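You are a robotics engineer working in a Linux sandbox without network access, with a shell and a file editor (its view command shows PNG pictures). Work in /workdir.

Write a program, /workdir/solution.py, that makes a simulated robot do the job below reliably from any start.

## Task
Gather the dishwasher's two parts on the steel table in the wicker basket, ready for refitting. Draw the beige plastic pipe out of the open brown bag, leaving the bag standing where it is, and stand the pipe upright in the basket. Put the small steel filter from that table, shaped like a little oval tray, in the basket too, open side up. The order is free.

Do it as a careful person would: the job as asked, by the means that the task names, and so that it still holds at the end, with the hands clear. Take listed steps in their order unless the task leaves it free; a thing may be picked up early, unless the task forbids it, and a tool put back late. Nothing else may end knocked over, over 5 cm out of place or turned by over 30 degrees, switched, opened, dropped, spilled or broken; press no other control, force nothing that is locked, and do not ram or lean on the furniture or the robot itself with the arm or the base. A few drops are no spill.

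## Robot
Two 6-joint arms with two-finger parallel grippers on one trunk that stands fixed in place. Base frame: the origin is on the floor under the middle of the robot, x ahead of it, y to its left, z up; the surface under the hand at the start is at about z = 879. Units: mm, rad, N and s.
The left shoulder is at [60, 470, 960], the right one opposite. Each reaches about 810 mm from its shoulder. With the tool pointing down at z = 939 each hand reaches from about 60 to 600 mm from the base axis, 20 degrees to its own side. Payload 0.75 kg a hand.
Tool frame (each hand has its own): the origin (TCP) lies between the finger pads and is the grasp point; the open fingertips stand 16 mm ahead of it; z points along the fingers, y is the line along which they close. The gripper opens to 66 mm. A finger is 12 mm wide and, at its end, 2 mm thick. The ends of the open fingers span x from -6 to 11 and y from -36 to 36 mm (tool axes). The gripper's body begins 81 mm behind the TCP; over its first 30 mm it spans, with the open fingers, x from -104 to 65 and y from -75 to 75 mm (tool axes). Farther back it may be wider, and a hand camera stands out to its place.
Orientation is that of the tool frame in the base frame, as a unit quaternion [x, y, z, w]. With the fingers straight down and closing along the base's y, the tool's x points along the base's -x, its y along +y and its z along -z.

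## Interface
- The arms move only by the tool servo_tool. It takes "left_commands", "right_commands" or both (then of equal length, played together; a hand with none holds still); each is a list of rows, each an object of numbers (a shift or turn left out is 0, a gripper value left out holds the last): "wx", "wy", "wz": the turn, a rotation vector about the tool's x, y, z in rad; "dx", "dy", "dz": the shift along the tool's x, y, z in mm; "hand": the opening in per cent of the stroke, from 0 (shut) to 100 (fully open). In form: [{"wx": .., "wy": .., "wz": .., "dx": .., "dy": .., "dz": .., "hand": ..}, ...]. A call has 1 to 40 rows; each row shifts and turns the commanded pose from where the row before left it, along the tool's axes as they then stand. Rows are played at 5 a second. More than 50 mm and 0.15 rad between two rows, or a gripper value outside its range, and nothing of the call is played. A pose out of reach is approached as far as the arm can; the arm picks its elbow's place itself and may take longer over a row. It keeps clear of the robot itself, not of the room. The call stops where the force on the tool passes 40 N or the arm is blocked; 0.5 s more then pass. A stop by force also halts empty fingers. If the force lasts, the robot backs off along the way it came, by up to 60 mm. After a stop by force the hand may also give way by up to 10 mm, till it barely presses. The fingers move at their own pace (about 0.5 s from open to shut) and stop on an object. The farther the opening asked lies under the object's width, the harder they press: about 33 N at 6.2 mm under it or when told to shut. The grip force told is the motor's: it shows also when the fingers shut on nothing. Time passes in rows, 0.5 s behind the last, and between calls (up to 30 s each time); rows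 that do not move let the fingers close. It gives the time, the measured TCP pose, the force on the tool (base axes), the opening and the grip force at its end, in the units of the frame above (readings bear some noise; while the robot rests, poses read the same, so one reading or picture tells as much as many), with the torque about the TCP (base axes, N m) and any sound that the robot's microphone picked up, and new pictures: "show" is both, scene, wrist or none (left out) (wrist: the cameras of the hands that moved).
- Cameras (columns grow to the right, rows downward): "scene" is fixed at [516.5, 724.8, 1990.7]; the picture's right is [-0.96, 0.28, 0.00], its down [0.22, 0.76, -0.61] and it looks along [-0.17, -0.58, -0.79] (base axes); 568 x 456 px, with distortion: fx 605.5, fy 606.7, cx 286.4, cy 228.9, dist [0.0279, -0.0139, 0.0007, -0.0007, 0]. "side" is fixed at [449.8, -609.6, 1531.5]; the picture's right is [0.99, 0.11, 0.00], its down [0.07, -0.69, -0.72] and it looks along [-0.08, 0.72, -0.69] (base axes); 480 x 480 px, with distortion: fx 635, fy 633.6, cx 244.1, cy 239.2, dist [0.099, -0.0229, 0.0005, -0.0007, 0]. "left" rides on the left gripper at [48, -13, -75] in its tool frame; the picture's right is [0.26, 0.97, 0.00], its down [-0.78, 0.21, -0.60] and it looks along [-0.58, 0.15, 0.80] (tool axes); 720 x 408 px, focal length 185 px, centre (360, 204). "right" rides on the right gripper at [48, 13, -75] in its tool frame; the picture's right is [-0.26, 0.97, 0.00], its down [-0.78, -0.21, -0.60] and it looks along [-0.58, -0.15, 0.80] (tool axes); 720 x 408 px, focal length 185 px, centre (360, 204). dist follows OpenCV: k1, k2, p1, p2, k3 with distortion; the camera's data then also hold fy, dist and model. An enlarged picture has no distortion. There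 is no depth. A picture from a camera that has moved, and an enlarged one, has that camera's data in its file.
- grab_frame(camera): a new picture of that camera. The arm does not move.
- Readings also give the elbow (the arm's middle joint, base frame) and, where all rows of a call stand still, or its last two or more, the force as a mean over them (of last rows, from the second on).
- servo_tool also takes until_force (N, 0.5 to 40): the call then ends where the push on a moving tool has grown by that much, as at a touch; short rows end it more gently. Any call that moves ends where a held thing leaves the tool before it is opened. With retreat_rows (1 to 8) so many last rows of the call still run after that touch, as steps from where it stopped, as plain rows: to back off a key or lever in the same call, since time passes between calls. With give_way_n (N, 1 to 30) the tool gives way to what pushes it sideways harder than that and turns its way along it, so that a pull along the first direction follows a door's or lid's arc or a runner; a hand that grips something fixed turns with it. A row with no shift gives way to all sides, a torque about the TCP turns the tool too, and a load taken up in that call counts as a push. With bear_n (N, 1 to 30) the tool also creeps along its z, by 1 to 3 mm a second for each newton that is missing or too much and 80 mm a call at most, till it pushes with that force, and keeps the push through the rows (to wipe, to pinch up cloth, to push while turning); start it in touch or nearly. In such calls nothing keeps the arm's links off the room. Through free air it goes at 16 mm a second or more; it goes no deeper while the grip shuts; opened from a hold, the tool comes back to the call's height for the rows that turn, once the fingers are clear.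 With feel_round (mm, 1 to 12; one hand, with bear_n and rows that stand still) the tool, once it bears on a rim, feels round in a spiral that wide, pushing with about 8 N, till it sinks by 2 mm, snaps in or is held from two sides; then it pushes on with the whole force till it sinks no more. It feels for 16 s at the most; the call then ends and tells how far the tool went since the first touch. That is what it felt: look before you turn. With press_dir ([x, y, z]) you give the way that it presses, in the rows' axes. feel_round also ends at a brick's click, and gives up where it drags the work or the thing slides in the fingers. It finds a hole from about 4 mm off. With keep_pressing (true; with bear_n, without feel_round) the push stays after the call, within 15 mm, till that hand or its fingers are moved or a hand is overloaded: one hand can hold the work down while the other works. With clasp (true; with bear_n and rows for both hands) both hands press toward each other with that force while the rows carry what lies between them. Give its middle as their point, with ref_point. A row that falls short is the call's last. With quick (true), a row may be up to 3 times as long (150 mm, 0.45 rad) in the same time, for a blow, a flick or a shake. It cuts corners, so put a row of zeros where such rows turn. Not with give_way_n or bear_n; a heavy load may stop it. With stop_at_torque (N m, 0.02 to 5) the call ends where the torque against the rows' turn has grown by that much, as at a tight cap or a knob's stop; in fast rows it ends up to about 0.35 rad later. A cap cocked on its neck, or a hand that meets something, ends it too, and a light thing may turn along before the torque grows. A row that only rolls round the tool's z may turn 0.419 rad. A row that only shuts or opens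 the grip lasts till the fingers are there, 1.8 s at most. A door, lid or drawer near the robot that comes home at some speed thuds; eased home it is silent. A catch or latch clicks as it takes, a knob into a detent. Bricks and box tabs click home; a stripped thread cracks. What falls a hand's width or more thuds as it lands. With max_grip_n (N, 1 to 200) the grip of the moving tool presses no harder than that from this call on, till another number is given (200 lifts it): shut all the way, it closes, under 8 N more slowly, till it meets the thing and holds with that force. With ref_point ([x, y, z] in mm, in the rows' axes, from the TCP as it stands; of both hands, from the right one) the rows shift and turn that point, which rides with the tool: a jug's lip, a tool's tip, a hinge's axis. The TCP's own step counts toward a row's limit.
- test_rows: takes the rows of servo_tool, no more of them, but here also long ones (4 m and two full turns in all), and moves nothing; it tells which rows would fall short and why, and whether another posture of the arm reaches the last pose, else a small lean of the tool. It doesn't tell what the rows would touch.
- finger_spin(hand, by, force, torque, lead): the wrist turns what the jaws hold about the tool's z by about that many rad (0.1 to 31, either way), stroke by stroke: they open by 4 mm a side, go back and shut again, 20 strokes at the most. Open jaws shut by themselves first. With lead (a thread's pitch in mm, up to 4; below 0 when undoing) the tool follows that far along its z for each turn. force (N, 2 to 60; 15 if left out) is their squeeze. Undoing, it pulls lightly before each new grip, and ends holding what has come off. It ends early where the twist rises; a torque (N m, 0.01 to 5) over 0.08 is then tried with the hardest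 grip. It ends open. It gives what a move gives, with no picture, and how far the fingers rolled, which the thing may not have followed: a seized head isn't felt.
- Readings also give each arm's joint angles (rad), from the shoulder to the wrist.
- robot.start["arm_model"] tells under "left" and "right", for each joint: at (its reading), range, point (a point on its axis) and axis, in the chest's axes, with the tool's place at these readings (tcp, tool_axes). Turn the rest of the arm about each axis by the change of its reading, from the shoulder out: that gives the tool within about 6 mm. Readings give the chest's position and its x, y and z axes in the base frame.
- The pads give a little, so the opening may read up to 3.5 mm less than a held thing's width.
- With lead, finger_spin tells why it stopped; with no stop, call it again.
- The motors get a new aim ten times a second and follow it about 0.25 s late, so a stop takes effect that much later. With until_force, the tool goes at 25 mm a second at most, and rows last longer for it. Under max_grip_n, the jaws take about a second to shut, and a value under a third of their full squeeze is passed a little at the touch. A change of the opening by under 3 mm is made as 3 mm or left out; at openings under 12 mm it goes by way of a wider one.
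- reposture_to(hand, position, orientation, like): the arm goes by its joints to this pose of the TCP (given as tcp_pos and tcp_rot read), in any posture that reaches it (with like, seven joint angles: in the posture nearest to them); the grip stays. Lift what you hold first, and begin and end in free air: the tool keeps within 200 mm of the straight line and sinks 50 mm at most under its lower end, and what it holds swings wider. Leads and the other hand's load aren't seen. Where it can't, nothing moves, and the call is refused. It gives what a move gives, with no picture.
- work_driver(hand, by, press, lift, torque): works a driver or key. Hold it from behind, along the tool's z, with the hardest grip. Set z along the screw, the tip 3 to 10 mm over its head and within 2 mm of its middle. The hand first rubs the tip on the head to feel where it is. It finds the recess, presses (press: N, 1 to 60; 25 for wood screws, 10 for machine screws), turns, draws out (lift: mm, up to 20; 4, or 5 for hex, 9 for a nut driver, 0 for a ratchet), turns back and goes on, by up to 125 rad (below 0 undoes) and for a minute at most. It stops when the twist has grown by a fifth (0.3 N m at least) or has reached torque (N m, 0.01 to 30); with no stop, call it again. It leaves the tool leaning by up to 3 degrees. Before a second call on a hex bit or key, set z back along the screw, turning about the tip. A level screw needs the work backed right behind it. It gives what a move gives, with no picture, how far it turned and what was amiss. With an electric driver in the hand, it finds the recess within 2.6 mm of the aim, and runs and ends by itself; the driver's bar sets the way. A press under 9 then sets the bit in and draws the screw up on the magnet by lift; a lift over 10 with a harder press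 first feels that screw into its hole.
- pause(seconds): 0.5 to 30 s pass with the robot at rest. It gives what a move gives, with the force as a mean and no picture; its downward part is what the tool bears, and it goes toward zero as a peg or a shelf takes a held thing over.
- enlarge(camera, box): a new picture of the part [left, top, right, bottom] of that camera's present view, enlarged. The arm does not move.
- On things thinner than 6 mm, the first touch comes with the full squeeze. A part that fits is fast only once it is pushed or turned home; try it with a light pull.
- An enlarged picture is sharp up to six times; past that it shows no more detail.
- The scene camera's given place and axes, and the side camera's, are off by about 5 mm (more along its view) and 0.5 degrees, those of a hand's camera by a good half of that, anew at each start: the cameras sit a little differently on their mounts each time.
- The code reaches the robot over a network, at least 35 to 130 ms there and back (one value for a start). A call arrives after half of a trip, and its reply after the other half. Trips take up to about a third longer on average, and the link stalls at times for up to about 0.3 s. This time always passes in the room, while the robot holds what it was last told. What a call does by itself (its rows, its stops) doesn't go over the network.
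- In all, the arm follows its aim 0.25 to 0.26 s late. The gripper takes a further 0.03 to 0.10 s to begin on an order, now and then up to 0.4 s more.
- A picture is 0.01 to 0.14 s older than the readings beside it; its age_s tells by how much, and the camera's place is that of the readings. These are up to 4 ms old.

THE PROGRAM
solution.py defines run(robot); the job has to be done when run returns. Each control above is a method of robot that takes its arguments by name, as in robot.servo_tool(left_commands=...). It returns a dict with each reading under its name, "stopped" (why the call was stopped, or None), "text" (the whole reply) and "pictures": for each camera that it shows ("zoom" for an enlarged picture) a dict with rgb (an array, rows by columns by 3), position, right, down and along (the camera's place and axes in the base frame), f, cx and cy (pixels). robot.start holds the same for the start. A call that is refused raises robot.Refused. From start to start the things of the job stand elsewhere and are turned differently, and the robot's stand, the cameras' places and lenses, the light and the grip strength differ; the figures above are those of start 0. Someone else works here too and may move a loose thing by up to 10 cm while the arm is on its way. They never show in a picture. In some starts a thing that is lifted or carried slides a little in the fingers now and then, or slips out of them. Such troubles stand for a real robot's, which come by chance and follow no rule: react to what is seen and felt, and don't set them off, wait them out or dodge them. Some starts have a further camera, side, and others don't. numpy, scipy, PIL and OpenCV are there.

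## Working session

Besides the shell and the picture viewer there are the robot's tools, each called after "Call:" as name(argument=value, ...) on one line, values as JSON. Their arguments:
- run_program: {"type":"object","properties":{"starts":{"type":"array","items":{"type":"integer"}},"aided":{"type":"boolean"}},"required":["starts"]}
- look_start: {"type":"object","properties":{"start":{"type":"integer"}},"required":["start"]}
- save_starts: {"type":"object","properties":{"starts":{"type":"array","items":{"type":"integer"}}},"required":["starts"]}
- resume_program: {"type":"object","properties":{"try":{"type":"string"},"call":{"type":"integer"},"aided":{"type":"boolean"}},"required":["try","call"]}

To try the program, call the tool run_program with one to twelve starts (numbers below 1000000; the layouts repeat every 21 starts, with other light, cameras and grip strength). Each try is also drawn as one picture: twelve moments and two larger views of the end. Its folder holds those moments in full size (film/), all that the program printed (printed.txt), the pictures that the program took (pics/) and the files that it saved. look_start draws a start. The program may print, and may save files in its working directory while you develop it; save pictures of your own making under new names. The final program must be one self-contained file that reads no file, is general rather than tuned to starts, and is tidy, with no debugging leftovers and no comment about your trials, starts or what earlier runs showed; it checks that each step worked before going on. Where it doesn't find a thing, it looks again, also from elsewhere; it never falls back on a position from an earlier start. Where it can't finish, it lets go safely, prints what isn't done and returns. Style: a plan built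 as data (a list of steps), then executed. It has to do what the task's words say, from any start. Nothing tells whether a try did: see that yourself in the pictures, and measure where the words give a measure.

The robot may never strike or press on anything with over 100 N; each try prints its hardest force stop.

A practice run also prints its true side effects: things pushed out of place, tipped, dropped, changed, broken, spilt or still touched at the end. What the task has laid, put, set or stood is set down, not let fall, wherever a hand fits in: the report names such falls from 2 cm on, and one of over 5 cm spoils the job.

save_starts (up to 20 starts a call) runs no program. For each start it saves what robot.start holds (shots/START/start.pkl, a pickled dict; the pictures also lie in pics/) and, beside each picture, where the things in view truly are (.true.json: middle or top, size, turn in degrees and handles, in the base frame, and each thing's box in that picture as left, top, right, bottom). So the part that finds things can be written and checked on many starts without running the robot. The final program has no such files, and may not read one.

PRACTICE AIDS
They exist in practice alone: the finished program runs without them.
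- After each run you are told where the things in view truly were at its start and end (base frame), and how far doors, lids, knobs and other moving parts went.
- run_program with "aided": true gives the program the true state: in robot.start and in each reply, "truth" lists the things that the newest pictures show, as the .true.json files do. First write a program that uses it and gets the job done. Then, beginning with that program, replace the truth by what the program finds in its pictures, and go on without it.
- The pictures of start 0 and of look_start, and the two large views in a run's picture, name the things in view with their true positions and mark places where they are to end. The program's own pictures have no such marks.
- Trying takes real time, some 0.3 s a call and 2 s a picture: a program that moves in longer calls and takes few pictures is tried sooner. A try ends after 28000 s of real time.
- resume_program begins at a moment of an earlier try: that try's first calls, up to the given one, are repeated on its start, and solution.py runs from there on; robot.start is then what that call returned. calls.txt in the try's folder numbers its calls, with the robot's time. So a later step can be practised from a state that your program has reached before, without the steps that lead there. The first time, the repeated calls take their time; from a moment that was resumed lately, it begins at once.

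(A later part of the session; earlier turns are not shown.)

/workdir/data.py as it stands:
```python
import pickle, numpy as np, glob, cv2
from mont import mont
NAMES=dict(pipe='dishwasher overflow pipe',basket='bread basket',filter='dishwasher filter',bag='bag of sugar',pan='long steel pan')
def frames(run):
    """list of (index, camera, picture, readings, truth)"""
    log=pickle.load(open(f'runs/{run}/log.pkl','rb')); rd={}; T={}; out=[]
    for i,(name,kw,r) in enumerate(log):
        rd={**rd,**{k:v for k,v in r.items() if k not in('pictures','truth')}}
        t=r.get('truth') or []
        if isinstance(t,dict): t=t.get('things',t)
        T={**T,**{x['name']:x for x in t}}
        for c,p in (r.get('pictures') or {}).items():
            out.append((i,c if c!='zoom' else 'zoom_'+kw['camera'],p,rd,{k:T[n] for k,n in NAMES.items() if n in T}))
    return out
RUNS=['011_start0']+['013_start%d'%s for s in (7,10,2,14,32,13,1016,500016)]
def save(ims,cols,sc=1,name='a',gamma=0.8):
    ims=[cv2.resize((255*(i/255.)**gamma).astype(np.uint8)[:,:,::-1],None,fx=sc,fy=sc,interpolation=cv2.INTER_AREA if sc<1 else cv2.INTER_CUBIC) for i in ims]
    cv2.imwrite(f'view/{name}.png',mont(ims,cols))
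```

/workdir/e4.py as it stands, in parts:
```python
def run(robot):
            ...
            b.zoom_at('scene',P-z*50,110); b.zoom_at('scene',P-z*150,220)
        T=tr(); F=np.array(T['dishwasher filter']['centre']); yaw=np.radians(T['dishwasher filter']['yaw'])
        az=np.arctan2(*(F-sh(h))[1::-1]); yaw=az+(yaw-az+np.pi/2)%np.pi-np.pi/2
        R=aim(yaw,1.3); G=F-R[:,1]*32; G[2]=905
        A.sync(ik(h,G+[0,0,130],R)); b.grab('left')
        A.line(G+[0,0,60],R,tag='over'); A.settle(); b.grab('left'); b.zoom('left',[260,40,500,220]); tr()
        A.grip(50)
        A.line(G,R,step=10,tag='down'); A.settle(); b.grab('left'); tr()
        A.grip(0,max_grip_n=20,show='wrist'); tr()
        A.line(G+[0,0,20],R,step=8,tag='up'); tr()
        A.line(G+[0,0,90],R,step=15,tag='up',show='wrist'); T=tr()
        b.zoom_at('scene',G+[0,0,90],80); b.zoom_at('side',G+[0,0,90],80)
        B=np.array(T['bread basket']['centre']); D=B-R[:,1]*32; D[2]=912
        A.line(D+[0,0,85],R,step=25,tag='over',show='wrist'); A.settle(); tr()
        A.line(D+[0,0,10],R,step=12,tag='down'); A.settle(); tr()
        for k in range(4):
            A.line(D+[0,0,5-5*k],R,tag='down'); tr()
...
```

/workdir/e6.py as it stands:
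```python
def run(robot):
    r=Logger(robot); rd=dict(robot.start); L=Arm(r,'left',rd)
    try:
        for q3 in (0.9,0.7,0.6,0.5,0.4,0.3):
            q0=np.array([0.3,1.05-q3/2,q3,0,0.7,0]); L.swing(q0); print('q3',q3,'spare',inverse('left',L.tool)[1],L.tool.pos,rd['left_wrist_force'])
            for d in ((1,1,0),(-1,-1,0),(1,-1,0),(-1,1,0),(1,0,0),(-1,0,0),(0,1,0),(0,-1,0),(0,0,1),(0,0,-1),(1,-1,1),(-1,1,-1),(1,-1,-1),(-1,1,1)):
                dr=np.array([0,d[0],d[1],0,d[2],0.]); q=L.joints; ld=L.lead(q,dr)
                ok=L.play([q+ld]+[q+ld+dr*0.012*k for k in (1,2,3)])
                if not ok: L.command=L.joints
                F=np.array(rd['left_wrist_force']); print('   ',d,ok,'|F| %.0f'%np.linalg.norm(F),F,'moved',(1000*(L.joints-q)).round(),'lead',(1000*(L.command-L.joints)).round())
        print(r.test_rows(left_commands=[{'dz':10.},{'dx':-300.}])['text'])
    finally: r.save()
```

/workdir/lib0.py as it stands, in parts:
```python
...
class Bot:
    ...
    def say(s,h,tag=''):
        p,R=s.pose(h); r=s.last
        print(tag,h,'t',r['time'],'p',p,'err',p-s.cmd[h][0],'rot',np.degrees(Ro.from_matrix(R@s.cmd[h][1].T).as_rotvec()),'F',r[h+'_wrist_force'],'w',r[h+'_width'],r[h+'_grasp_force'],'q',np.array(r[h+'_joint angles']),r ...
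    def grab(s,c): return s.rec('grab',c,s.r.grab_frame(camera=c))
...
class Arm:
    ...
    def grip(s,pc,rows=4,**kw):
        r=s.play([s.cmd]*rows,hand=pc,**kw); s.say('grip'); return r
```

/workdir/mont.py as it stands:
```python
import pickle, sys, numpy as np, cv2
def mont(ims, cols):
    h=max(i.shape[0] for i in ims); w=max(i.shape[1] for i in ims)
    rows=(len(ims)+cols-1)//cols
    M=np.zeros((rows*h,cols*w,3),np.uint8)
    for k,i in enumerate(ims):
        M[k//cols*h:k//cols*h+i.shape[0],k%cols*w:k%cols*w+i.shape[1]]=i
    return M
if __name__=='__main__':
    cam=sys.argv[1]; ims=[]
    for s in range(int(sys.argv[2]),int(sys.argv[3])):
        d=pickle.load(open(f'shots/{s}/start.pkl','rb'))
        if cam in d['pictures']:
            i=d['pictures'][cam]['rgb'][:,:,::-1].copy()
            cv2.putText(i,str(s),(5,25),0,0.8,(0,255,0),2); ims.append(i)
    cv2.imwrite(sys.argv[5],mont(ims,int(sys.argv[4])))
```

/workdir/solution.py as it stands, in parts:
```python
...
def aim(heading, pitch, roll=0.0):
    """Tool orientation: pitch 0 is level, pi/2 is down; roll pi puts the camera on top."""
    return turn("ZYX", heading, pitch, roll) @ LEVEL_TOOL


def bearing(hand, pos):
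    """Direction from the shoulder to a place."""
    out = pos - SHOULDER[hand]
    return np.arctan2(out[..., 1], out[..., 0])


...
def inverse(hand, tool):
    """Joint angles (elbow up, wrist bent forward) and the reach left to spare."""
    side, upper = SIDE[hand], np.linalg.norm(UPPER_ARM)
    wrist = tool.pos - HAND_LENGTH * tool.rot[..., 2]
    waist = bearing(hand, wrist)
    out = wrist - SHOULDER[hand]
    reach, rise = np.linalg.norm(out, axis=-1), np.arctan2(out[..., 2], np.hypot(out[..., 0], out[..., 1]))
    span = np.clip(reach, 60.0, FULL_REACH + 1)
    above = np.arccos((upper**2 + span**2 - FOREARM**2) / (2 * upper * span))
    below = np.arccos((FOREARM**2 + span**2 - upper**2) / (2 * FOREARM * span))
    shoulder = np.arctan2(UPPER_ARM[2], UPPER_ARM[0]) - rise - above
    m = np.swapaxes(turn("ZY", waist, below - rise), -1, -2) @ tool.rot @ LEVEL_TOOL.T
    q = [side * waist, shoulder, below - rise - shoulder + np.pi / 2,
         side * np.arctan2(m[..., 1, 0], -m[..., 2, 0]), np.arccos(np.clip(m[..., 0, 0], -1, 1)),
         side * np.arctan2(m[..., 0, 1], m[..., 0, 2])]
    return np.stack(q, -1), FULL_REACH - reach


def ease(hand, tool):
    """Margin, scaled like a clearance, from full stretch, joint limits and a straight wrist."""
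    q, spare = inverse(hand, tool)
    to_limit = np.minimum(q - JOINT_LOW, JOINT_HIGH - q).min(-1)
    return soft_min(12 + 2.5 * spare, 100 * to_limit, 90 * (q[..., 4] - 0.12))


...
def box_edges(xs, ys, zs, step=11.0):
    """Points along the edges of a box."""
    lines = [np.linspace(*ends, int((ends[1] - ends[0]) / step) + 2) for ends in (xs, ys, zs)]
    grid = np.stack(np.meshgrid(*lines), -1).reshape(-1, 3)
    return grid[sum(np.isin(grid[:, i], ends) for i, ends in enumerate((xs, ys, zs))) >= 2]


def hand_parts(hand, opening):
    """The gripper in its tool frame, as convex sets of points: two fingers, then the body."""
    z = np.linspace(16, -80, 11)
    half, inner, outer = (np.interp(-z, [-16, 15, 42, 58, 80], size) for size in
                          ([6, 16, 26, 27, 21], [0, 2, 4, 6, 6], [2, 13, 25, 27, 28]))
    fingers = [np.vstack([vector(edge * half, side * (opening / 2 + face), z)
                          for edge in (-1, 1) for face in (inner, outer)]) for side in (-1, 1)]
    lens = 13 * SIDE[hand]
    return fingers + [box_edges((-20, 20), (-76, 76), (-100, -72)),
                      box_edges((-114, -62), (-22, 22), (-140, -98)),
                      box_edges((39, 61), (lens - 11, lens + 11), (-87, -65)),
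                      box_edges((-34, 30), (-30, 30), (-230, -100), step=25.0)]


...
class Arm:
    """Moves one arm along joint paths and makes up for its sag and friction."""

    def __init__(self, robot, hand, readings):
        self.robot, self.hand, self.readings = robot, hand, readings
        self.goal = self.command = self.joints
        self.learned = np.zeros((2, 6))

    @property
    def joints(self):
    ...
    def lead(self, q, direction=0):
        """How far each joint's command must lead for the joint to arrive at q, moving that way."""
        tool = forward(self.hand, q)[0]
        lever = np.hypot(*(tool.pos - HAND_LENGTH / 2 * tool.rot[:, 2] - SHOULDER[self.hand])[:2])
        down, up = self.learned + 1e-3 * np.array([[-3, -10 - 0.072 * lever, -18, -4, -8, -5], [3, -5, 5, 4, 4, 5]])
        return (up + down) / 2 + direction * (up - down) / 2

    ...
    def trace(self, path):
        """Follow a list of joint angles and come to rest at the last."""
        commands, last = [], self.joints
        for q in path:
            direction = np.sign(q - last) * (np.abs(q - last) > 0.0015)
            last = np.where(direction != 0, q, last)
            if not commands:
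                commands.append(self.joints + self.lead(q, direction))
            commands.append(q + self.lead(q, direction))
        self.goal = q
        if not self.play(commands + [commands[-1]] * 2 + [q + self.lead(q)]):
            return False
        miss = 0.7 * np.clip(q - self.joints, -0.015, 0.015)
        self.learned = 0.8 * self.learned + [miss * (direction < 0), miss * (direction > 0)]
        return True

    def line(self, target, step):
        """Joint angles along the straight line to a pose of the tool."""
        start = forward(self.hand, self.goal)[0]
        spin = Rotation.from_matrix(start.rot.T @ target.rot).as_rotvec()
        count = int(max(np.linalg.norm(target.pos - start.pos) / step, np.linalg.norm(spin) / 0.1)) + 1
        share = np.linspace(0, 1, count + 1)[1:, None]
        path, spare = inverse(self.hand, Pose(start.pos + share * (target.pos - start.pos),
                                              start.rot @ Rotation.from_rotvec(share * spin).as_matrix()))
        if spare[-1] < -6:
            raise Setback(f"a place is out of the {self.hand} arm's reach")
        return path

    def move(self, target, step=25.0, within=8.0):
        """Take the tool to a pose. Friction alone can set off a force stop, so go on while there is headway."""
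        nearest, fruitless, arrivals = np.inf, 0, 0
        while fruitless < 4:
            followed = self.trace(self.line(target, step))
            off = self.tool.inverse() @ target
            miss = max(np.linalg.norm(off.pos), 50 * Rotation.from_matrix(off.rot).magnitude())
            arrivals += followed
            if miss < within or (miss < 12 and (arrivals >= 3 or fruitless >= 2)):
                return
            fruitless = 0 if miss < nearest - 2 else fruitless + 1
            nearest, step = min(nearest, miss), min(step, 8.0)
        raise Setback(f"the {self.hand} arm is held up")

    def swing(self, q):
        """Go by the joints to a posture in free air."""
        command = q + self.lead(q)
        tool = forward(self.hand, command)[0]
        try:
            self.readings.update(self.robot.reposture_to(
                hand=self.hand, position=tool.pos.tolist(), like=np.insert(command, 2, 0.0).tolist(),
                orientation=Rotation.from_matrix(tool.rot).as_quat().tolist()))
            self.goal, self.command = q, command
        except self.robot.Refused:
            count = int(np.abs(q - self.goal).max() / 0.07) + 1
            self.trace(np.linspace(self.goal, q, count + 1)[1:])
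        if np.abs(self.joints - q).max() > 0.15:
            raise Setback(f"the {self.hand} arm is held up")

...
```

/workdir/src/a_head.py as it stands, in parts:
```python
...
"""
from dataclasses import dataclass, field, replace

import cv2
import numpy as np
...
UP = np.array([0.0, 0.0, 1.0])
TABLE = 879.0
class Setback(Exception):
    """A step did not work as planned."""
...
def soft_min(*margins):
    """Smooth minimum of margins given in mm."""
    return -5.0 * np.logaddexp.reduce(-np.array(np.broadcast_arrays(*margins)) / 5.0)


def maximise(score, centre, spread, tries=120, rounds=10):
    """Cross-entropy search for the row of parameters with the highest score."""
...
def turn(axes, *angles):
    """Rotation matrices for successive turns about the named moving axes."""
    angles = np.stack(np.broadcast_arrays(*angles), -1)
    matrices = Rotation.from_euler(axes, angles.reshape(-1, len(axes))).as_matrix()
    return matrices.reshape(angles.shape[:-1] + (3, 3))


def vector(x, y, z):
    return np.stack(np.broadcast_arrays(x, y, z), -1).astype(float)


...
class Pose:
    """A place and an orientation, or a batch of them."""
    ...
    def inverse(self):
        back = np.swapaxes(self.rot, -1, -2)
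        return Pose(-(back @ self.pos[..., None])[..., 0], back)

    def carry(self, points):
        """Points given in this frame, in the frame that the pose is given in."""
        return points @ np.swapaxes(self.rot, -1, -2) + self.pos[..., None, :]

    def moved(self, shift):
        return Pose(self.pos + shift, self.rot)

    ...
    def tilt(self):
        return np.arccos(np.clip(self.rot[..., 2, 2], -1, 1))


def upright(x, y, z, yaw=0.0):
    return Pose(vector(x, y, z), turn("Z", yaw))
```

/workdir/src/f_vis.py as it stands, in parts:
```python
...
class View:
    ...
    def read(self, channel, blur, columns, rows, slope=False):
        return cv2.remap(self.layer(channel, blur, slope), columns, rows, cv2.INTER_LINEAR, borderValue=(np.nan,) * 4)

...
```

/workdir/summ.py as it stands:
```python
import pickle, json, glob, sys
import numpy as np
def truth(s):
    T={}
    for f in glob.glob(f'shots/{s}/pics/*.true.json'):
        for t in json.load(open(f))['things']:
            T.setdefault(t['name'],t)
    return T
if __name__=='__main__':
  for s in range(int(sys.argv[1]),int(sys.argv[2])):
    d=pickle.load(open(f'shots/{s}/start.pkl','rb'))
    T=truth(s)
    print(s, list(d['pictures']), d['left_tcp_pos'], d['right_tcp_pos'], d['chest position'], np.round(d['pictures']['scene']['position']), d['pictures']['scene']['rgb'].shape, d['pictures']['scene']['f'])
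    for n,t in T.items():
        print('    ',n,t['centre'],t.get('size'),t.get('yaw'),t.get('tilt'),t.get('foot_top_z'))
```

```bash
cd /workdir && mkdir -p old && cp -r src old/src_v1 && cat > src/b_kin.py <<'EOF'
# ---------------------------------------------------------------- the things and the room

@dataclass(frozen=True)
class Shape:
    """An upright prism with rounded corners, with its origin in the middle of its top."""
    length: float
    width: float
    corner: float
    height: float = 0.0
    wall: float = 0.0

    def ring(self, count, inset=0.0, depth=0.0):
        """Evenly spaced points round the shape, anticlockwise from above."""
        angle = (np.arange(97) + 0.5) * np.pi / 48
        round_ = np.c_[np.cos(angle), np.sin(angle)]
        line = round_ * (self.corner - inset) + np.sign(round_) * (np.array([self.length, self.width]) / 2 - self.corner)
        run = np.r_[0, np.cumsum(np.linalg.norm(np.diff(line, axis=0), axis=1))]
        stations = (np.arange(count) + 0.5) * run[-1] / count
        return vector(np.interp(stations, run, line[:, 0]), np.interp(stations, run, line[:, 1]), -depth)

    def hull(self):
        return np.vstack([self.ring(24), self.ring(24, depth=self.height)])

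    def across(self, pose, points):
        """Signed distance of points from the outline, along the shape's top."""
        local = (points - pose.pos) @ pose.rot
        x = np.abs(local[..., 0]) - (self.length / 2 - self.corner)
        y = np.abs(local[..., 1]) - (self.width / 2 - self.corner)
        return np.hypot(np.maximum(x, 0), np.maximum(y, 0)) + np.minimum(np.maximum(x, y), 0) - self.corner

    def distance(self, pose, points):
        across, up = self.across(pose, points), (points - pose.pos) @ pose.rot[:, 2]
        if self.wall:
            across = np.maximum(across, -self.wall - across)
        up = np.maximum(up, -self.height - up)
        return np.hypot(np.maximum(across, 0), np.maximum(up, 0)) + np.minimum(np.maximum(across, up), 0)


BASKET = Shape(238.0, 168.0, 31.0, 65.0, wall=11.0)
FILTER = Shape(92.0, 67.0, 24.0, 32.0)
PAN = Shape(325.0, 176.0, 20.0, 100.0)
BAG = Shape(91.0, 64.0, 10.0, 138.0)
PIPE = Shape(40.0, 40.0, 20.0, 172.0)
HOOD = Shape(800.0, 800.0, 1.0, 600.0)
RACK = Shape(600.0, 600.0, 1.0, 90.0)
BASKET_FLOOR, BAG_FLOOR, HOOD_EDGE = 4.0, 3.0, 1295.0
PIPE_OVER_BAG = BAG_FLOOR + PIPE.height - BAG.height
WORK_X, WORK_Y = (270.0, 790.0), (-300.0, 420.0)


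def dishwasher(bag):
    """Keep-out zones for the raised hood and its rack, which lie to the right of the bag."""
    side = min(-195.0, bag.pos[1] - 45)
    return [(HOOD, upright(280 + HOOD.length / 2, side - HOOD.width / 2, HOOD_EDGE + HOOD.height)),
            (RACK, upright(320 + RACK.length / 2, side - 70 - RACK.width / 2, TABLE + RACK.height))]


def in_basket(basket, shape, x, y):
    """Top of a thing that stands on the basket's floor at x, y from its middle."""
    return basket.pos + vector(x, y, BASKET_FLOOR + shape.height - BASKET.height) @ basket.rot.T


def wall_gap(basket, points):
    """How far points lie inside the basket's wall."""
    return -BASKET.wall - BASKET.across(basket, points)


EOF
cat > src/c_room.py <<'EOF'
# ---------------------------------------------------------------- the shape of an arm

UPPER_ARM = np.array([60.0, 0.0, 300.0])
FOREARM, HAND_LENGTH, FULL_REACH, FULL_OPENING = 300.0, 200.0, 604.0, 66.0
JOINT_LOW = np.array([-3.05, -1.81, 0.04, -3.05, -1.83, -3.05])
JOINT_HIGH = np.array([3.05, 1.22, 3.10, 3.05, 2.19, 3.05])
LEVEL_TOOL = turn("Y", np.pi / 2)


def aim(heading, pitch, roll=0.0):
    """Tool orientation: pitch 0 is level, pi/2 is down; roll pi puts the camera on top."""
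    return turn("ZYX", heading, pitch, roll) @ LEVEL_TOOL


def box_edges(xs, ys, zs, step=11.0):
    """Points along the edges of a box."""
    lines = [np.linspace(*ends, int((ends[1] - ends[0]) / step) + 2) for ends in (xs, ys, zs)]
    grid = np.stack(np.meshgrid(*lines), -1).reshape(-1, 3)
    return grid[sum(np.isin(grid[:, i], ends) for i, ends in enumerate((xs, ys, zs))) >= 2]


class Linkage:
    """Kinematics of one arm. `skew` turns the hand as the motors tell it into the hand as it truly points."""

    def __init__(self, hand):
        self.hand, self.side = hand, {"left": -1.0, "right": 1.0}[hand]
        self.shoulder = np.array([60.0, -470.0 * self.side, 960.0])
        self.skew = np.eye(3)

    def bearing(self, pos):
        """Direction from the shoulder to a place."""
        out = pos - self.shoulder
        return np.arctan2(out[..., 1], out[..., 0])

    def chain(self, q):
        """The tool pose as the motors tell it, the wrist and the elbow, for six joint angles."""
        waist, shoulder, elbow, twist, bend, roll = np.moveaxis(q, -1, 0)
        joint = self.shoulder + turn("ZY", self.side * waist, shoulder) @ UPPER_ARM
        forearm = turn("ZY", self.side * waist, shoulder + elbow - np.pi / 2)
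        rot = forearm @ turn("XYX", self.side * twist, bend, self.side * roll) @ LEVEL_TOOL
        wrist = joint + FOREARM * forearm[..., 0]
        return Pose(wrist + HAND_LENGTH * rot[..., 2], rot), wrist, joint

    def pose(self, q):
        told = self.chain(q)[0]
        return Pose(told.pos, self.skew @ told.rot)

    def solve(self, tool):
        """Joint angles (elbow up, wrist bent forward) and the reach left to spare."""
        rot, upper = self.skew.T @ tool.rot, np.linalg.norm(UPPER_ARM)
        wrist = tool.pos - HAND_LENGTH * rot[..., 2]
        waist, out = self.bearing(wrist), wrist - self.shoulder
        reach, rise = np.linalg.norm(out, axis=-1), np.arctan2(out[..., 2], np.hypot(out[..., 0], out[..., 1]))
        span = np.clip(reach, 60.0, FULL_REACH + 1)
        above = np.arccos((upper**2 + span**2 - FOREARM**2) / (2 * upper * span))
        below = np.arccos((FOREARM**2 + span**2 - upper**2) / (2 * FOREARM * span))
        shoulder = np.arctan2(UPPER_ARM[2], UPPER_ARM[0]) - rise - above
        m = np.swapaxes(turn("ZY", waist, below - rise), -1, -2) @ rot @ LEVEL_TOOL.T
        q = [self.side * waist, shoulder, below - rise - shoulder + np.pi / 2,
             self.side * np.arctan2(m[..., 1, 0], -m[..., 2, 0]), np.arccos(np.clip(m[..., 0, 0], -1, 1)),
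             self.side * np.arctan2(m[..., 0, 1], m[..., 0, 2])]
        return np.stack(q, -1), FULL_REACH - reach

    def folded(self, heading, radius=330.0, z=1090.0, pitch=0.7):
        """A posture with the hand straight ahead of the shoulder, above all that is on the table."""
        pos = vector(*(self.shoulder[:2] + radius * np.array([np.cos(heading), np.sin(heading)])), z)
        return self.solve(Pose(pos, self.skew @ aim(heading, pitch)))[0]

    def raised(self, tool, rise):
        """The pose that much higher, leaning outward as far as the reach demands."""
        heading = self.bearing(tool.pos)
        poses = Pose(np.tile(tool.pos + rise * UP, (30, 1)), turn("ZYZ", heading, -0.025 * np.arange(30), -heading) @ tool.rot)
        spare = self.solve(poses)[1]
        index = np.minimum(spare, 2.0).argmax()
        return Pose(poses.pos[index], poses.rot[index])

    def ease(self, tool):
        """Margin, scaled like a clearance, from full stretch, joint limits and a straight wrist."""
        q, spare = self.solve(tool)
        to_limit = np.minimum(q - JOINT_LOW, JOINT_HIGH - q).min(-1)
        return soft_min(12 + 2.5 * spare, 100 * to_limit, 90 * (q[..., 4] - 0.12))

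    @lru_cache
    def parts(self, opening):
        """The gripper in its tool frame, as convex sets of points: two fingers, then the body."""
        z = np.linspace(16, -80, 11)
        half, inner, outer = (np.interp(-z, [-16, 15, 42, 58, 80], size) for size in
                              ([6, 16, 26, 27, 21], [0, 2, 4, 6, 6], [2, 13, 25, 27, 28]))
        fingers = [np.vstack([vector(edge * half, side * (opening / 2 + face), z)
                              for edge in (-1, 1) for face in (inner, outer)]) for side in (-1, 1)]
        lens = 13 * self.side
        return fingers + [box_edges((-20, 20), (-76, 76), (-100, -72)),
                          box_edges((-114, -62), (-22, 22), (-140, -98)),
                          box_edges((39, 61), (lens - 11, lens + 11), (-87, -65)),
                          box_edges((-34, 30), (-30, 30), (-230, -100), step=25.0)]

    def clearance(self, tool, opening, obstacles):
        """Least distance from the gripper and the forearm to the obstacles."""
        points = tool.carry(np.vstack(self.parts(opening)))
        _, wrist, elbow = self.chain(self.solve(tool)[0])
        forearm = elbow[..., None, :] + np.linspace(0, 1, 6)[:, None] * (wrist - elbow)[..., None, :]
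        return np.min([np.minimum(shape.distance(pose, points).min(-1), shape.distance(pose, forearm).min(-1) - 35)
                       for shape, pose in obstacles], axis=0)


EOF
cat > src/d_plan.py <<'EOF'
# ---------------------------------------------------------------- choosing grips and places
# A grip is the tool's pose in the frame of the thing that it holds.

PINCH_DEPTH, PINCH_OPENING, RELEASE_OPENING = 5.0, 33.0, 20.0
CAP_DEPTH, DRAW_OUT, STAND_OFF, PIPE_REACH = 11.0, BAG.height + 17.0, 65.0, 785.0


def filter_grip(quarter, side, pitch, bank=0.0):
    """The tool heads along a wall of the filter, with that wall between its fingers."""
    across = (FILTER.length if quarter % 2 else FILTER.width) / 2 - 1.5
    heading = quarter * np.pi / 2
    return Pose(turn("Z", heading) @ [0.0, side * across, -PINCH_DEPTH], turn("ZX", heading, bank) @ aim(0.0, pitch))


def filter_placement(arm, basket, grip, x, y, swing, lean):
    """Pose of the held filter on the basket's floor, leaning a little if that helps the reach."""
    spot = in_basket(basket, FILTER, x, y)
    closing = np.arctan2(-grip.rot[..., 0, 1], grip.rot[..., 1, 1])
    return Pose(spot + UP * (np.abs(np.sin(lean)) * 38)[..., None], turn("ZYZ", arm.bearing(spot) + swing, -lean, -closing))


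def placement_margin(arm, basket, grip, obstacles, x, y, swing, lean):
    """How safely the filter goes down there, and how much room it leaves where the other arm can stand the pipe."""
    pose = filter_placement(arm, basket, grip, x, y, swing, lean)
    tool = pose @ grip
    spots = in_basket(basket, FILTER, *np.mgrid[-80:81:16, -45:46:15].reshape(2, -1))
    good = np.minimum(wall_gap(basket, spots) - PIPE.corner,
                      2 * (PIPE_REACH - np.linalg.norm(spots - Linkage("right").shoulder + 140 * UP, axis=1)))
    room = np.minimum(good, FILTER.across(Pose(pose.pos[:, None], pose.rot), spots) - PIPE.corner).max(-1)
    return soft_min(arm.ease(tool), arm.clearance(tool, RELEASE_OPENING, obstacles), room,
                    wall_gap(basket, pose.carry(FILTER.ring(16))).min(-1)) - 5 * (lean / 0.25)**2


def plan_filter_grip(arm, tray, basket, obstacles):
    """The grip that suits both taking the filter and putting it in the basket."""
    options = []
    for quarter in range(4):
        swing = wrapped(tray.yaw + quarter * np.pi / 2 - arm.bearing(tray.pos))
        for side in (-1, 1) if abs(swing) < 2.0 else ():
            def score(rows):
                pitch, bank = rows[:, :2].T
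                tool = tray @ filter_grip(quarter, side, pitch, bank)
                take = soft_min(arm.ease(tool), arm.clearance(tool, PINCH_OPENING, obstacles) - 3, 100 * (pitch - 0.55))
                put = placement_margin(arm, basket, filter_grip(quarter, side, pitch), obstacles, *rows[:, 2:].T)
                return soft_min(take, put, 24) - 3 * (pitch - 1.35)**2 - 4 * (bank / 0.15)**2 - 3 * (quarter % 2) - swing**2
            row, value = maximise(score, [1.1, 0, 0, 0, 0, 0], [0.25, 0.08, 30, 15, 0.4, 0.1], rounds=12)
            options.append((value, quarter, side, *row[:2]))
    return filter_grip(*max(options)[1:])


def plan_filter_place(arm, grip, basket, obstacles):
    """Pose in which to set the held filter down."""
    row, _ = max((maximise(lambda rows: placement_margin(arm, basket, grip, obstacles, *rows.T),
                           [x, 0, 0, 0], [25, 18, 0.5, 0.1]) for x in (-35, 35)), key=lambda option: option[1])
    return filter_placement(arm, basket, grip, *row)


def pipe_grip(pitch):
    """The tool holds the cap from the side, with its camera on top."""
    return Pose(-UP * CAP_DEPTH, aim(0.0, pitch, np.pi))


def at_pipe(arm, cap, swing, grip):
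    """Tool pose for an upright pipe, heading by `swing` off the line from the shoulder."""
    return Pose(cap, turn("Z", arm.bearing(cap) + swing)) @ grip


def backed_off(tool, distance=STAND_OFF, rise=15.0):
    return tool.moved(-distance * tool.rot[..., 2] + rise * UP)


def pipe_margin(arm, tool, rise, obstacles, tight=0.0):
    """How safely the hand gets to this pose from the side and rises from it, its wrist twisted one way only."""
    poses = (tool, backed_off(tool), tool.moved(rise * UP))
    return soft_min(*map(arm.ease, poses), -100 * arm.solve(tool)[0][..., 3],
                    *(arm.clearance(pose, FULL_OPENING, obstacles) + allowance
                      for pose, allowance in zip(poses, (tight, 0, 0))))


def standing_margin(arm, grip, basket, tray, obstacles, x, y, swing):
    """How safely the pipe goes down at this spot of the basket."""
    cap = in_basket(basket, PIPE, x, y)
    free = wall_gap(basket, cap) if tray is None else np.minimum(wall_gap(basket, cap), FILTER.across(tray, cap) - 4)
    tool = at_pipe(arm, cap, swing, grip)
    return soft_min(free - PIPE.corner, pipe_margin(arm, tool, BASKET.height + 25, obstacles), 30) - 2 * swing**2


def best_of_both_ends(score, centre, spread):
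    """The best row, whose first number lies along the basket, searched for from both its ends."""
    return max((maximise(score, [x, *centre], [15, *spread], tries=72) for x in (-70, 70)),
               key=lambda option: option[1])[0]


def plan_pipe_take(arm, cap, basket, tray, obstacles):
    """Tool pose at the cap, at a pitch that also suits standing the pipe in the basket."""
    def score(rows):
        swing, pitch = rows[:, 3:].T
        take = pipe_margin(arm, at_pipe(arm, cap, swing, pipe_grip(pitch)), DRAW_OUT, obstacles, tight=10.0)
        put = standing_margin(arm, pipe_grip(pitch), basket, tray, obstacles, *rows[:, :3].T)
        return soft_min(take - 2 * swing**2, put) - 4 * (pitch - 0.5)**2
    swing, pitch = best_of_both_ends(score, [0, -0.3, -0.3, 0.3], [25, 0.2, 0.2, 0.15])[3:]
    return at_pipe(arm, cap, swing, pipe_grip(pitch))


def plan_pipe_place(arm, grip, basket, tray, obstacles):
    """Tool pose at which the held pipe stands upright on the basket's floor."""
    x, y, swing = best_of_both_ends(lambda rows: standing_margin(arm, grip, basket, tray, obstacles, *rows.T),
                                    [0, -0.3], [25, 0.2])
    return at_pipe(arm, in_basket(basket, PIPE, x, y), swing, grip)


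EOF
cat > src/e_arm.py <<'EOF'
# ---------------------------------------------------------------- moving an arm

class Arm(Linkage):
    """Moves one arm along joint paths and makes up for its sag and friction."""

    def __init__(self, robot, hand, readings):
        super().__init__(hand)
        self.robot, self.readings = robot, readings
        self.goal = self.command = self.joints
        self.learned = np.zeros((2, 6))
        self.levelled = False
        self.load = self.taken_at = None

    @property
    def joints(self):
        return np.delete(self.readings[self.hand + "_joint angles"], 2)

    @property
    def tool(self):
        return self.pose(self.joints)

    @property
    def opening(self):
        return self.readings[self.hand + "_width"]

    def lead(self, q, direction=0):
        """How far each joint's command must lead for the joint to arrive at q, moving that way."""
        tool, wrist, _ = self.chain(q)
        lever = np.hypot(*((tool.pos + wrist) / 2 - self.shoulder)[:2])
        down, up = self.learned + 1e-3 * np.array([[-3, -10 - 0.072 * lever, -18, -4, -8, -5], [3, -5, 5, 4, 4, 5]])
        return (up + down) / 2 + direction * (up - down) / 2

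    def take_in(self, reply):
        """Note a reply; False if the arm did not get to where it was sent."""
        self.readings.update(reply)
        followed = not reply["stopped"] and "short" not in reply["text"]
        if not followed:
            self.goal, self.command = self.joints, self.joints + self.lead(self.joints)
        if self.load is not None and ("left the tool" in (reply["stopped"] or "") or self.opening < 0.6):
            self.load = None
            raise Setback(f"the load slipped out of the {self.hand} hand")
        return followed

    def play(self, commands, opening=None, **options):
        """Send joint commands as rows of the tool."""
        rows = []
        for command in commands:
            step = self.chain(self.command)[0].inverse() @ self.chain(command)[0]
            count = int(max(np.linalg.norm(step.pos) / 40, Rotation.from_matrix(step.rot).magnitude() / 0.13)) + 1
            poses = self.chain(np.linspace(self.command, command, count + 1))[0]
            steps = Pose(poses.pos[:-1], poses.rot[:-1]).inverse() @ Pose(poses.pos[1:], poses.rot[1:])
            for values in np.c_[steps.pos, Rotation.from_matrix(steps.rot).as_rotvec()].tolist():
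                rows.append(dict(zip(("dx", "dy", "dz", "wx", "wy", "wz"), values)))
            self.command = command
        if opening is not None:
            rows[0]["hand"] = 100.0 * opening / FULL_OPENING
        return all(self.take_in(self.robot.servo_tool(**{self.hand + "_commands": rows[first:first + 40]}, **options))
                   for first in range(0, len(rows), 40))

    def trace(self, path):
        """Follow a list of joint angles and come to rest at the last."""
        commands, last = [], self.joints
        for q in path:
            direction = np.sign(q - last) * (np.abs(q - last) > 0.0015)
            last = np.where(direction != 0, q, last)
            if not commands:
                commands.append(self.joints + self.lead(q, direction))
            commands.append(q + self.lead(q, direction))
        self.goal = q
        if not self.play(commands + [commands[-1]] * 2 + [q + self.lead(q)]):
            return False
        miss = 0.7 * np.clip(q - self.joints, -0.015, 0.015)
        self.learned = 0.8 * self.learned + [miss * (direction < 0), miss * (direction > 0)]
        return True

    def line(self, target, step):
        """Joint angles along the straight line to a pose of the tool."""
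        start = self.pose(self.goal)
        spin = Rotation.from_matrix(start.rot.T @ target.rot).as_rotvec()
        count = int(max(np.linalg.norm(target.pos - start.pos) / step, np.linalg.norm(spin) / 0.1)) + 1
        share = np.linspace(0, 1, count + 1)[1:, None]
        path, spare = self.solve(Pose(start.pos + share * (target.pos - start.pos),
                                      start.rot @ Rotation.from_rotvec(share * spin).as_matrix()))
        if spare[-1] < -6 or np.abs(np.diff(path, axis=0, prepend=self.goal[None])).max() > 1.5:
            raise Setback(f"a place is out of the {self.hand} arm's reach")
        return path

    def move(self, target, step=25.0, within=8.0, arrivals=3):
        """Take the tool to a pose. Friction alone can set off a force stop, so go on while there is headway."""
        nearest, fruitless = np.inf, 0
        while fruitless < 4:
            arrivals -= self.trace(self.line(target, step))
            off = self.tool.inverse() @ target
            miss = max(np.linalg.norm(off.pos), 50 * Rotation.from_matrix(off.rot).magnitude())
            if miss < within or (miss < 12 and (arrivals <= 0 or fruitless >= 2)):
                return
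            fruitless = 0 if miss < nearest - 2 else fruitless + 1
            nearest, step = min(nearest, miss), min(step, 8.0)
        raise Setback(f"the {self.hand} arm is held up")

    def swing(self, q):
        """Go by the joints to a posture in free air."""
        for attempt in range(6):
            command = q + self.lead(q)
            tool = self.chain(command)[0]
            try:
                reply = self.robot.reposture_to(
                    hand=self.hand, position=tool.pos.tolist(), like=np.insert(command, 2, 0.0).tolist(),
                    orientation=Rotation.from_matrix(tool.rot).as_quat().tolist())
                self.goal, self.command = q, command
                arrived = self.take_in(reply)
            except self.robot.Refused:
                arrived = False
            if not arrived:
                count = int(np.abs(q - self.goal).max() / 0.04) + 1
                arrived = self.trace(np.linspace(self.goal, q, count + 1)[1:])
            if arrived and np.abs(self.joints - q).max() < 0.15:
                return
        raise Setback(f"the {self.hand} arm is held up")

    def set_fingers(self, opening, force=None):
        self.play([self.command] * 4, opening, **({"max_grip_n": force} if force else {}))


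EOF
python3 - <<'EOF'
s=open('src/a_head.py').read()
s=s.replace("from dataclasses import dataclass, field, replace\n","from dataclasses import dataclass\nfrom functools import lru_cache\n")
s=s.replace('''def vector(x, y, z):''','''def wrapped(angle):
    return (angle + np.pi) % (2 * np.pi) - np.pi


def vector(x, y, z):''')
s=s.replace('''        return np.arccos(np.clip(self.rot[..., 2, 2], -1, 1))
''','''        return np.arccos(np.clip(self.rot[..., 2, 2], -1, 1))

    def righted(self):
        return Pose(self.pos, turn("Z", self.yaw))
''')
open('src/a_head.py','w').write(s)
EOF
cat > t_plan.py <<'EOF'
import time,sys,pickle,glob
exec(''.join(open(f'src/{n}.py').read() for n in ('a_head','b_kin','c_room','d_plan')))
from summ import truth
from data import NAMES
np.set_printoptions(precision=2,suppress=True,linewidth=200)
SHOTS=sorted(int(f.split('/')[1]) for f in glob.glob('shots/*'))
def tp(t): return upright(*t['centre'][:2],t['foot_top_z'][1],np.radians(t['yaw']))
def world(s):
    T={}
    for k in SHOTS:
        if k%21==s: T={**truth(k),**T}
    T.setdefault('long steel pan',dict(centre=[550,468],foot_top_z=[0,979],yaw=0))
    W={k:tp(T[n]) for k,n in NAMES.items() if n in T}; W['bag']=W['pipe'].moved(-37*UP); return W
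L,R=Linkage('left'),Linkage('right')
if __name__=='__main__':
  print(np.abs([A.chain(np.delete(d[A.hand+'_joint angles'],2))[0].pos-d[A.hand+'_tcp_pos'] for k in SHOTS for d in [pickle.load(open(f'shots/{k}/start.pkl','rb'))] for A in (L,R)]).max(0))
  for s in range(21):
    W=world(s); t=time.time(); Bk=W['basket']
    obs=[(PAN,W['pan']),(BAG,W['bag']),(PIPE,W['pipe']),(BASKET,Bk)]
    g=plan_filter_grip(L,W['filter'],Bk,obs); pose=plan_filter_place(L,g,Bk,obs); tray=pose.righted()
    ob=[(BAG,W['bag']),(BASKET,Bk)]+dishwasher(W['bag'])
    tool=plan_pipe_take(R,W['pipe'].pos,Bk,tray,ob); pitch=np.arcsin(-tool.rot[2,2]); put=plan_pipe_place(R,pipe_grip(pitch),Bk,tray,ob); cap=put.pos+11*UP
    far=backed_off(tool,105,60); q=R.solve(far)[0]
    q0=R.folded(min(q[0],0.2)); q1=q0.copy(); q1[5]=np.sign(q[5])*2.9; q2=q0.copy(); q2[3:]=q[3:]
    ob2=ob+[(PIPE,W['pipe'])]
    def cl(*qs): return min(R.clearance(R.pose(np.linspace(a,b,20)),66.,ob2).min() for a,b in zip(qs[:-1],qs[1:]))
    qe=R.solve(backed_off(put,105,60))[0]; ob2=ob+[(PIPE,W['pipe'])]
    c1,c2=cl(q0,q1,q),cl(q0,q2,q); ob2=ob+[(PIPE,upright(*cap))]; q1=R.folded(min(qe[0],.2)); q1[5]=np.sign(qe[5])*2.9; c3=cl(R.solve(backed_off(put))[0],qe,q1)
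    print('%2d'%s,'pitch %.2f'%np.arcsin(-g.rot[2,2]),'take %.0f put %.0f gap %.0f lean %.2f'%(L.clearance(W['filter']@g,33.,obs),L.clearance(pose@g,20.,obs),wall_gap(Bk,pose.carry(FILTER.ring(32))).min(),pose.tilt),'| pipe pitch %.2f wall %.0f tray %.0f spare %.0f %.0f'%(pitch,wall_gap(Bk,cap)-20,FILTER.across(tray,cap)-24,R.solve(tool.moved(155*UP))[1],R.solve(put.moved(80*UP))[1]),'far',q[3:],'transit %.0f %.0f back %.0f'%(c1,c2,c3),'t %.1f'%(time.time()-t))
EOF
python3 t_plan.py
```

```text
[0.99 0.93 1.41]
 0 pitch 1.53 take 42 put 28 gap 26 lean 0.04 | pipe pitch 0.33 wall 37 tray 37 spare 103 139 far [-1.23  1.61 -1.39] transit 23 24 back 41 t 2.0
 1 pitch 1.47 take 31 put 22 gap 26 lean 0.09 | pipe pitch 0.33 wall 28 tray 28 spare 85 16 far [-1.24  1.55 -1.43] transit 17 21 back 5 t 2.4
 2 pitch 0.73 take 4 put 21 gap 27 lean 0.26 | pipe pitch 0.20 wall 26 tray 26 spare 9 30 far [-1.52  0.63 -1.49] transit 22 20 back 18 t 2.5
 3 pitch 1.16 take 37 put 26 gap 28 lean 0.08 | pipe pitch 0.32 wall 26 tray 26 spare 15 42 far [-1.26  1.   -1.66] transit 11 16 back 12 t 3.0
 4 pitch 1.16 take 38 put 23 gap 26 lean 0.05 | pipe pitch 0.32 wall 22 tray 22 spare 16 18 far [-1.25  1.48 -1.58] transit -0 5 back -0 t 2.7
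 5 pitch 1.25 take 48 put 29 gap 26 lean 0.03 | pipe pitch 0.33 wall 32 tray 32 spare 68 16 far [-1.24  1.58 -1.45] transit 11 17 back 6 t 2.5
 6 pitch 0.98 take 38 put 13 gap 27 lean 0.13 | pipe pitch 0.18 wall 22 tray 22 spare 94 37 far [-1.67  0.75 -1.26] transit 26 14 back 20 t 2.5
 7 pitch 1.00 take 13 put 13 gap 17 lean 0.26 | pipe pitch 0.05 wall 30 tray 30 spare 6 23 far [-2.14  0.49 -0.92] transit 26 -9 back 25 t 2.5
 8 pitch 1.38 take 32 put 30 gap 26 lean 0.08 | pipe pitch 0.33 wall 25 tray 26 spare 66 40 far [-1.26  1.33 -1.51] transit 16 20 back -1 t 2.4
 9 pitch 1.25 take 31 put 29 gap 26 lean 0.06 | pipe pitch 0.33 wall 25 tray 25 spare 14 36 far [-1.24  1.12 -1.65] transit 8 13 back 10 t 2.3
10 pitch 0.88 take 33 put 3 gap 9 lean 0.08 | pipe pitch 0.01 wall 16 tray 16 spare 36 7 far [-1.81  0.99 -1.13] transit 26 -3 back 27 t 2.4
11 pitch 1.25 take 26 put 26 gap 25 lean 0.05 | pipe pitch 0.32 wall 32 tray 32 spare 41 132 far [-1.25  1.66 -1.5 ] transit 2 9 back 37 t 1.9
12 pitch 1.30 take 37 put 29 gap 25 lean 0.03 | pipe pitch 0.32 wall 33 tray 33 spare 42 16 far [-1.27  1.2  -1.56] transit 14 19 back 6 t 2.3
13 pitch 1.12 take 42 put 20 gap 27 lean 0.06 | pipe pitch 0.22 wall 22 tray 22 spare 80 79 far [-1.42  1.24 -1.38] transit 26 28 back 30 t 2.3
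14 pitch 1.06 take 10 put 10 gap 23 lean 0.21 | pipe pitch 0.16 wall 23 tray 23 spare 115 136 far [-1.66  0.91 -1.22] transit 26 14 back 40 t 2.3
15 pitch 1.21 take 53 put 28 gap 26 lean 0.04 | pipe pitch 0.32 wall 25 tray 25 spare 14 57 far [-1.25  1.27 -1.62] transit 5 9 back 14 t 1.9
16 pitch 1.37 take 31 put 28 gap 25 lean 0.08 | pipe pitch 0.33 wall 33 tray 33 spare 62 73 far [-1.26  1.34 -1.51] transit 16 20 back 19 t 1.9
17 pitch 1.19 take 48 put 26 gap 26 lean 0.06 | pipe pitch 0.34 wall 23 tray 23 spare 21 32 far [-1.23  1.48 -1.59] transit -1 4 back 7 t 2.3
18 pitch 1.22 take 29 put 31 gap 28 lean 0.23 | pipe pitch 0.41 wall 37 tray 37 spare 69 16 far [-1.17  1.37 -1.57] transit 11 14 back -3 t 2.3
19 pitch 1.22 take 46 put 29 gap 26 lean 0.02 | pipe pitch 0.32 wall 32 tray 32 spare 13 81 far [-1.25  1.55 -1.59] transit -4 1 back 21 t 1.9
20 pitch 1.19 take 44 put 27 gap 29 lean 0.05 | pipe pitch 0.34 wall 26 tray 26 spare 29 42 far [-1.24  1.41 -1.57] transit 4 10 back 10 t 2.0
```

```bash
cd /workdir && cat > t_tr.py <<'EOF'
from t_plan import *
C=[]
for s in range(21):
    W=world(s); Bk=W['basket']; obs=[(PAN,W['pan']),(BAG,W['bag']),(PIPE,W['pipe']),(BASKET,Bk)]
    g=plan_filter_grip(L,W['filter'],Bk,obs); tray=plan_filter_place(L,g,Bk,obs).righted(); ob=[(BAG,W['bag']),(BASKET,Bk)]+dishwasher(W['bag'])
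    tool=plan_pipe_take(R,W['pipe'].pos,Bk,tray,ob); pitch=np.arcsin(-tool.rot[2,2]); put=plan_pipe_place(R,pipe_grip(pitch),Bk,tray,ob)
    C.append((s,(tool.pos,tool.rot),(put.pos,put.rot)))
pickle.dump(C,open('/tmp/C.pkl','wb'))
EOF
python3 t_tr.py; cat > t_tr2.py <<'EOF'
from t_plan import *
C=pickle.load(open('/tmp/C.pkl','rb')); WS={s:world(s) for s in range(21)}
for rise in (60,40):
 for args in ((330,1090,.7),(330,1060,.5),(330,1050,.9),(280,1080,.9),(400,1070,.6)):
  for hmax in (0.2,0.6,2):
    out=[]
    for s,a,b in C:
        W=WS[s]; row=[]
        for tool,pipe in ((Pose(*a),W['pipe']),(Pose(*b),upright(*(b[0]+11*UP)))):
            ob=[(BAG,W['bag']),(BASKET,W['basket'])]+dishwasher(W['bag'])+[(PIPE,pipe)]
            q=R.solve(backed_off(tool,105,rise))[0]; q0=R.folded(min(q[0],hmax),*args); q1=q0.copy(); q1[5]=np.sign(q[5])*2.9
            row+=[min(R.clearance(R.pose(np.linspace(u,v,16)),66.,[o]).min() for u,v in ((q0,q1),(q1,q))) for o in ob]
        out.append(row)
    print(rise,args,hmax,np.min(out,0).round())
EOF
python3 t_tr2.py
```

```text
60 (330, 1090, 0.7) 0.2 [ 56. 131.  -4.  57.  32.  63. 122.  -3.  79.  69.]
60 (330, 1090, 0.7) 0.6 [ 44. 131.  -1.  69.  37.  66. 122.  -0.  84.  76.]
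60 (330, 1090, 0.7) 2 [ 93. 131.  26.  74.  87.  94. 122.  37. 110.  87.]
60 (330, 1060, 0.5) 0.2 [ 34. 131.  21.  42.  18.  42. 122.  19.  52.  62.]
60 (330, 1060, 0.5) 0.6 [ 29. 127.  21.  48.  34.  44. 122.  21.  52.  69.]
60 (330, 1060, 0.5) 2 [ 90. 117.  43.  53.  87.  94. 122.  48.  89.  87.]
60 (330, 1050, 0.9) 0.2 [ 48. 131.   9.  46.  27.  44. 122.  11.  46.  63.]
60 (330, 1050, 0.9) 0.6 [ 31. 131.   9.  46.  31.  41. 122.  11.  46.  68.]
60 (330, 1050, 0.9) 2 [ 91. 122.  34.  49.  87.  79. 122.  42.  81.  87.]
60 (280, 1080, 0.9) 0.2 [ 71. 131. -22.  65.  46.  72. 122. -18.  76.  77.]
60 (280, 1080, 0.9) 0.6 [ 62. 131.  -7.  73.  52.  73. 122.  -6.  85.  83.]
60 (280, 1080, 0.9) 2 [ 93. 131.  20.  77.  87.  94. 122.  29. 105.  87.]
60 (400, 1070, 0.6) 0.2 [ 21. 127.  30.  37.   2.  36. 122.  27.  53.  49.]
60 (400, 1070, 0.6) 0.6 [  9. 109.  31.  47.  19.  30. 116.  28.  61.  53.]
60 (400, 1070, 0.6) 2 [ 85. 103.  46.  54.  87.  81. 122.  51.  94.  87.]
40 (330, 1090, 0.7) 0.2 [ 44. 114.   5.  44.  22.  52. 102.   6.  68.  55.]
40 (330, 1090, 0.7) 0.6 [ 35. 114.   5.  54.  32.  57. 102.  10.  83.  65.]
40 (330, 1090, 0.7) 2 [ 76. 114.  26.  59.  79.  82. 102.  39. 102.  79.]
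40 (330, 1060, 0.5) 0.2 [ 22. 114.  33.  29.  14.  29. 102.  32.  49.  48.]
40 (330, 1060, 0.5) 0.6 [ 21. 114.  33.  38.  33.  36. 102.  34.  52.  60.]
40 (330, 1060, 0.5) 2 [ 76. 105.  56.  44.  79.  82. 102.  55.  83.  79.]
40 (330, 1050, 0.9) 0.2 [ 35. 114.  19.  36.  18.  35. 102.  21.  46.  49.]
40 (330, 1050, 0.9) 0.6 [ 23. 114.  19.  46.  28.  35. 102.  21.  46.  59.]
40 (330, 1050, 0.9) 2 [ 76. 113.  43.  49.  79.  70. 102.  49.  79.  79.]
40 (280, 1080, 0.9) 0.2 [ 57. 114. -14.  50.  34.  60. 102. -10.  76.  63.]
40 (280, 1080, 0.9) 0.6 [ 50. 114.   1.  57.  43.  65. 102.   3.  85.  70.]
40 (280, 1080, 0.9) 2 [ 76. 114.  29.  62.  79.  82. 102.  36. 104.  79.]
40 (400, 1070, 0.6) 0.2 [ 13. 112.  36.  25.  -3.  25. 102.  37.  41.  39.]
40 (400, 1070, 0.6) 0.6 [  4.  99.  42.  38.  20.  21. 102.  40.  54.  46.]
40 (400, 1070, 0.6) 2 [ 72.  92.  50.  43.  79.  71. 102.  52.  89.  79.]
```

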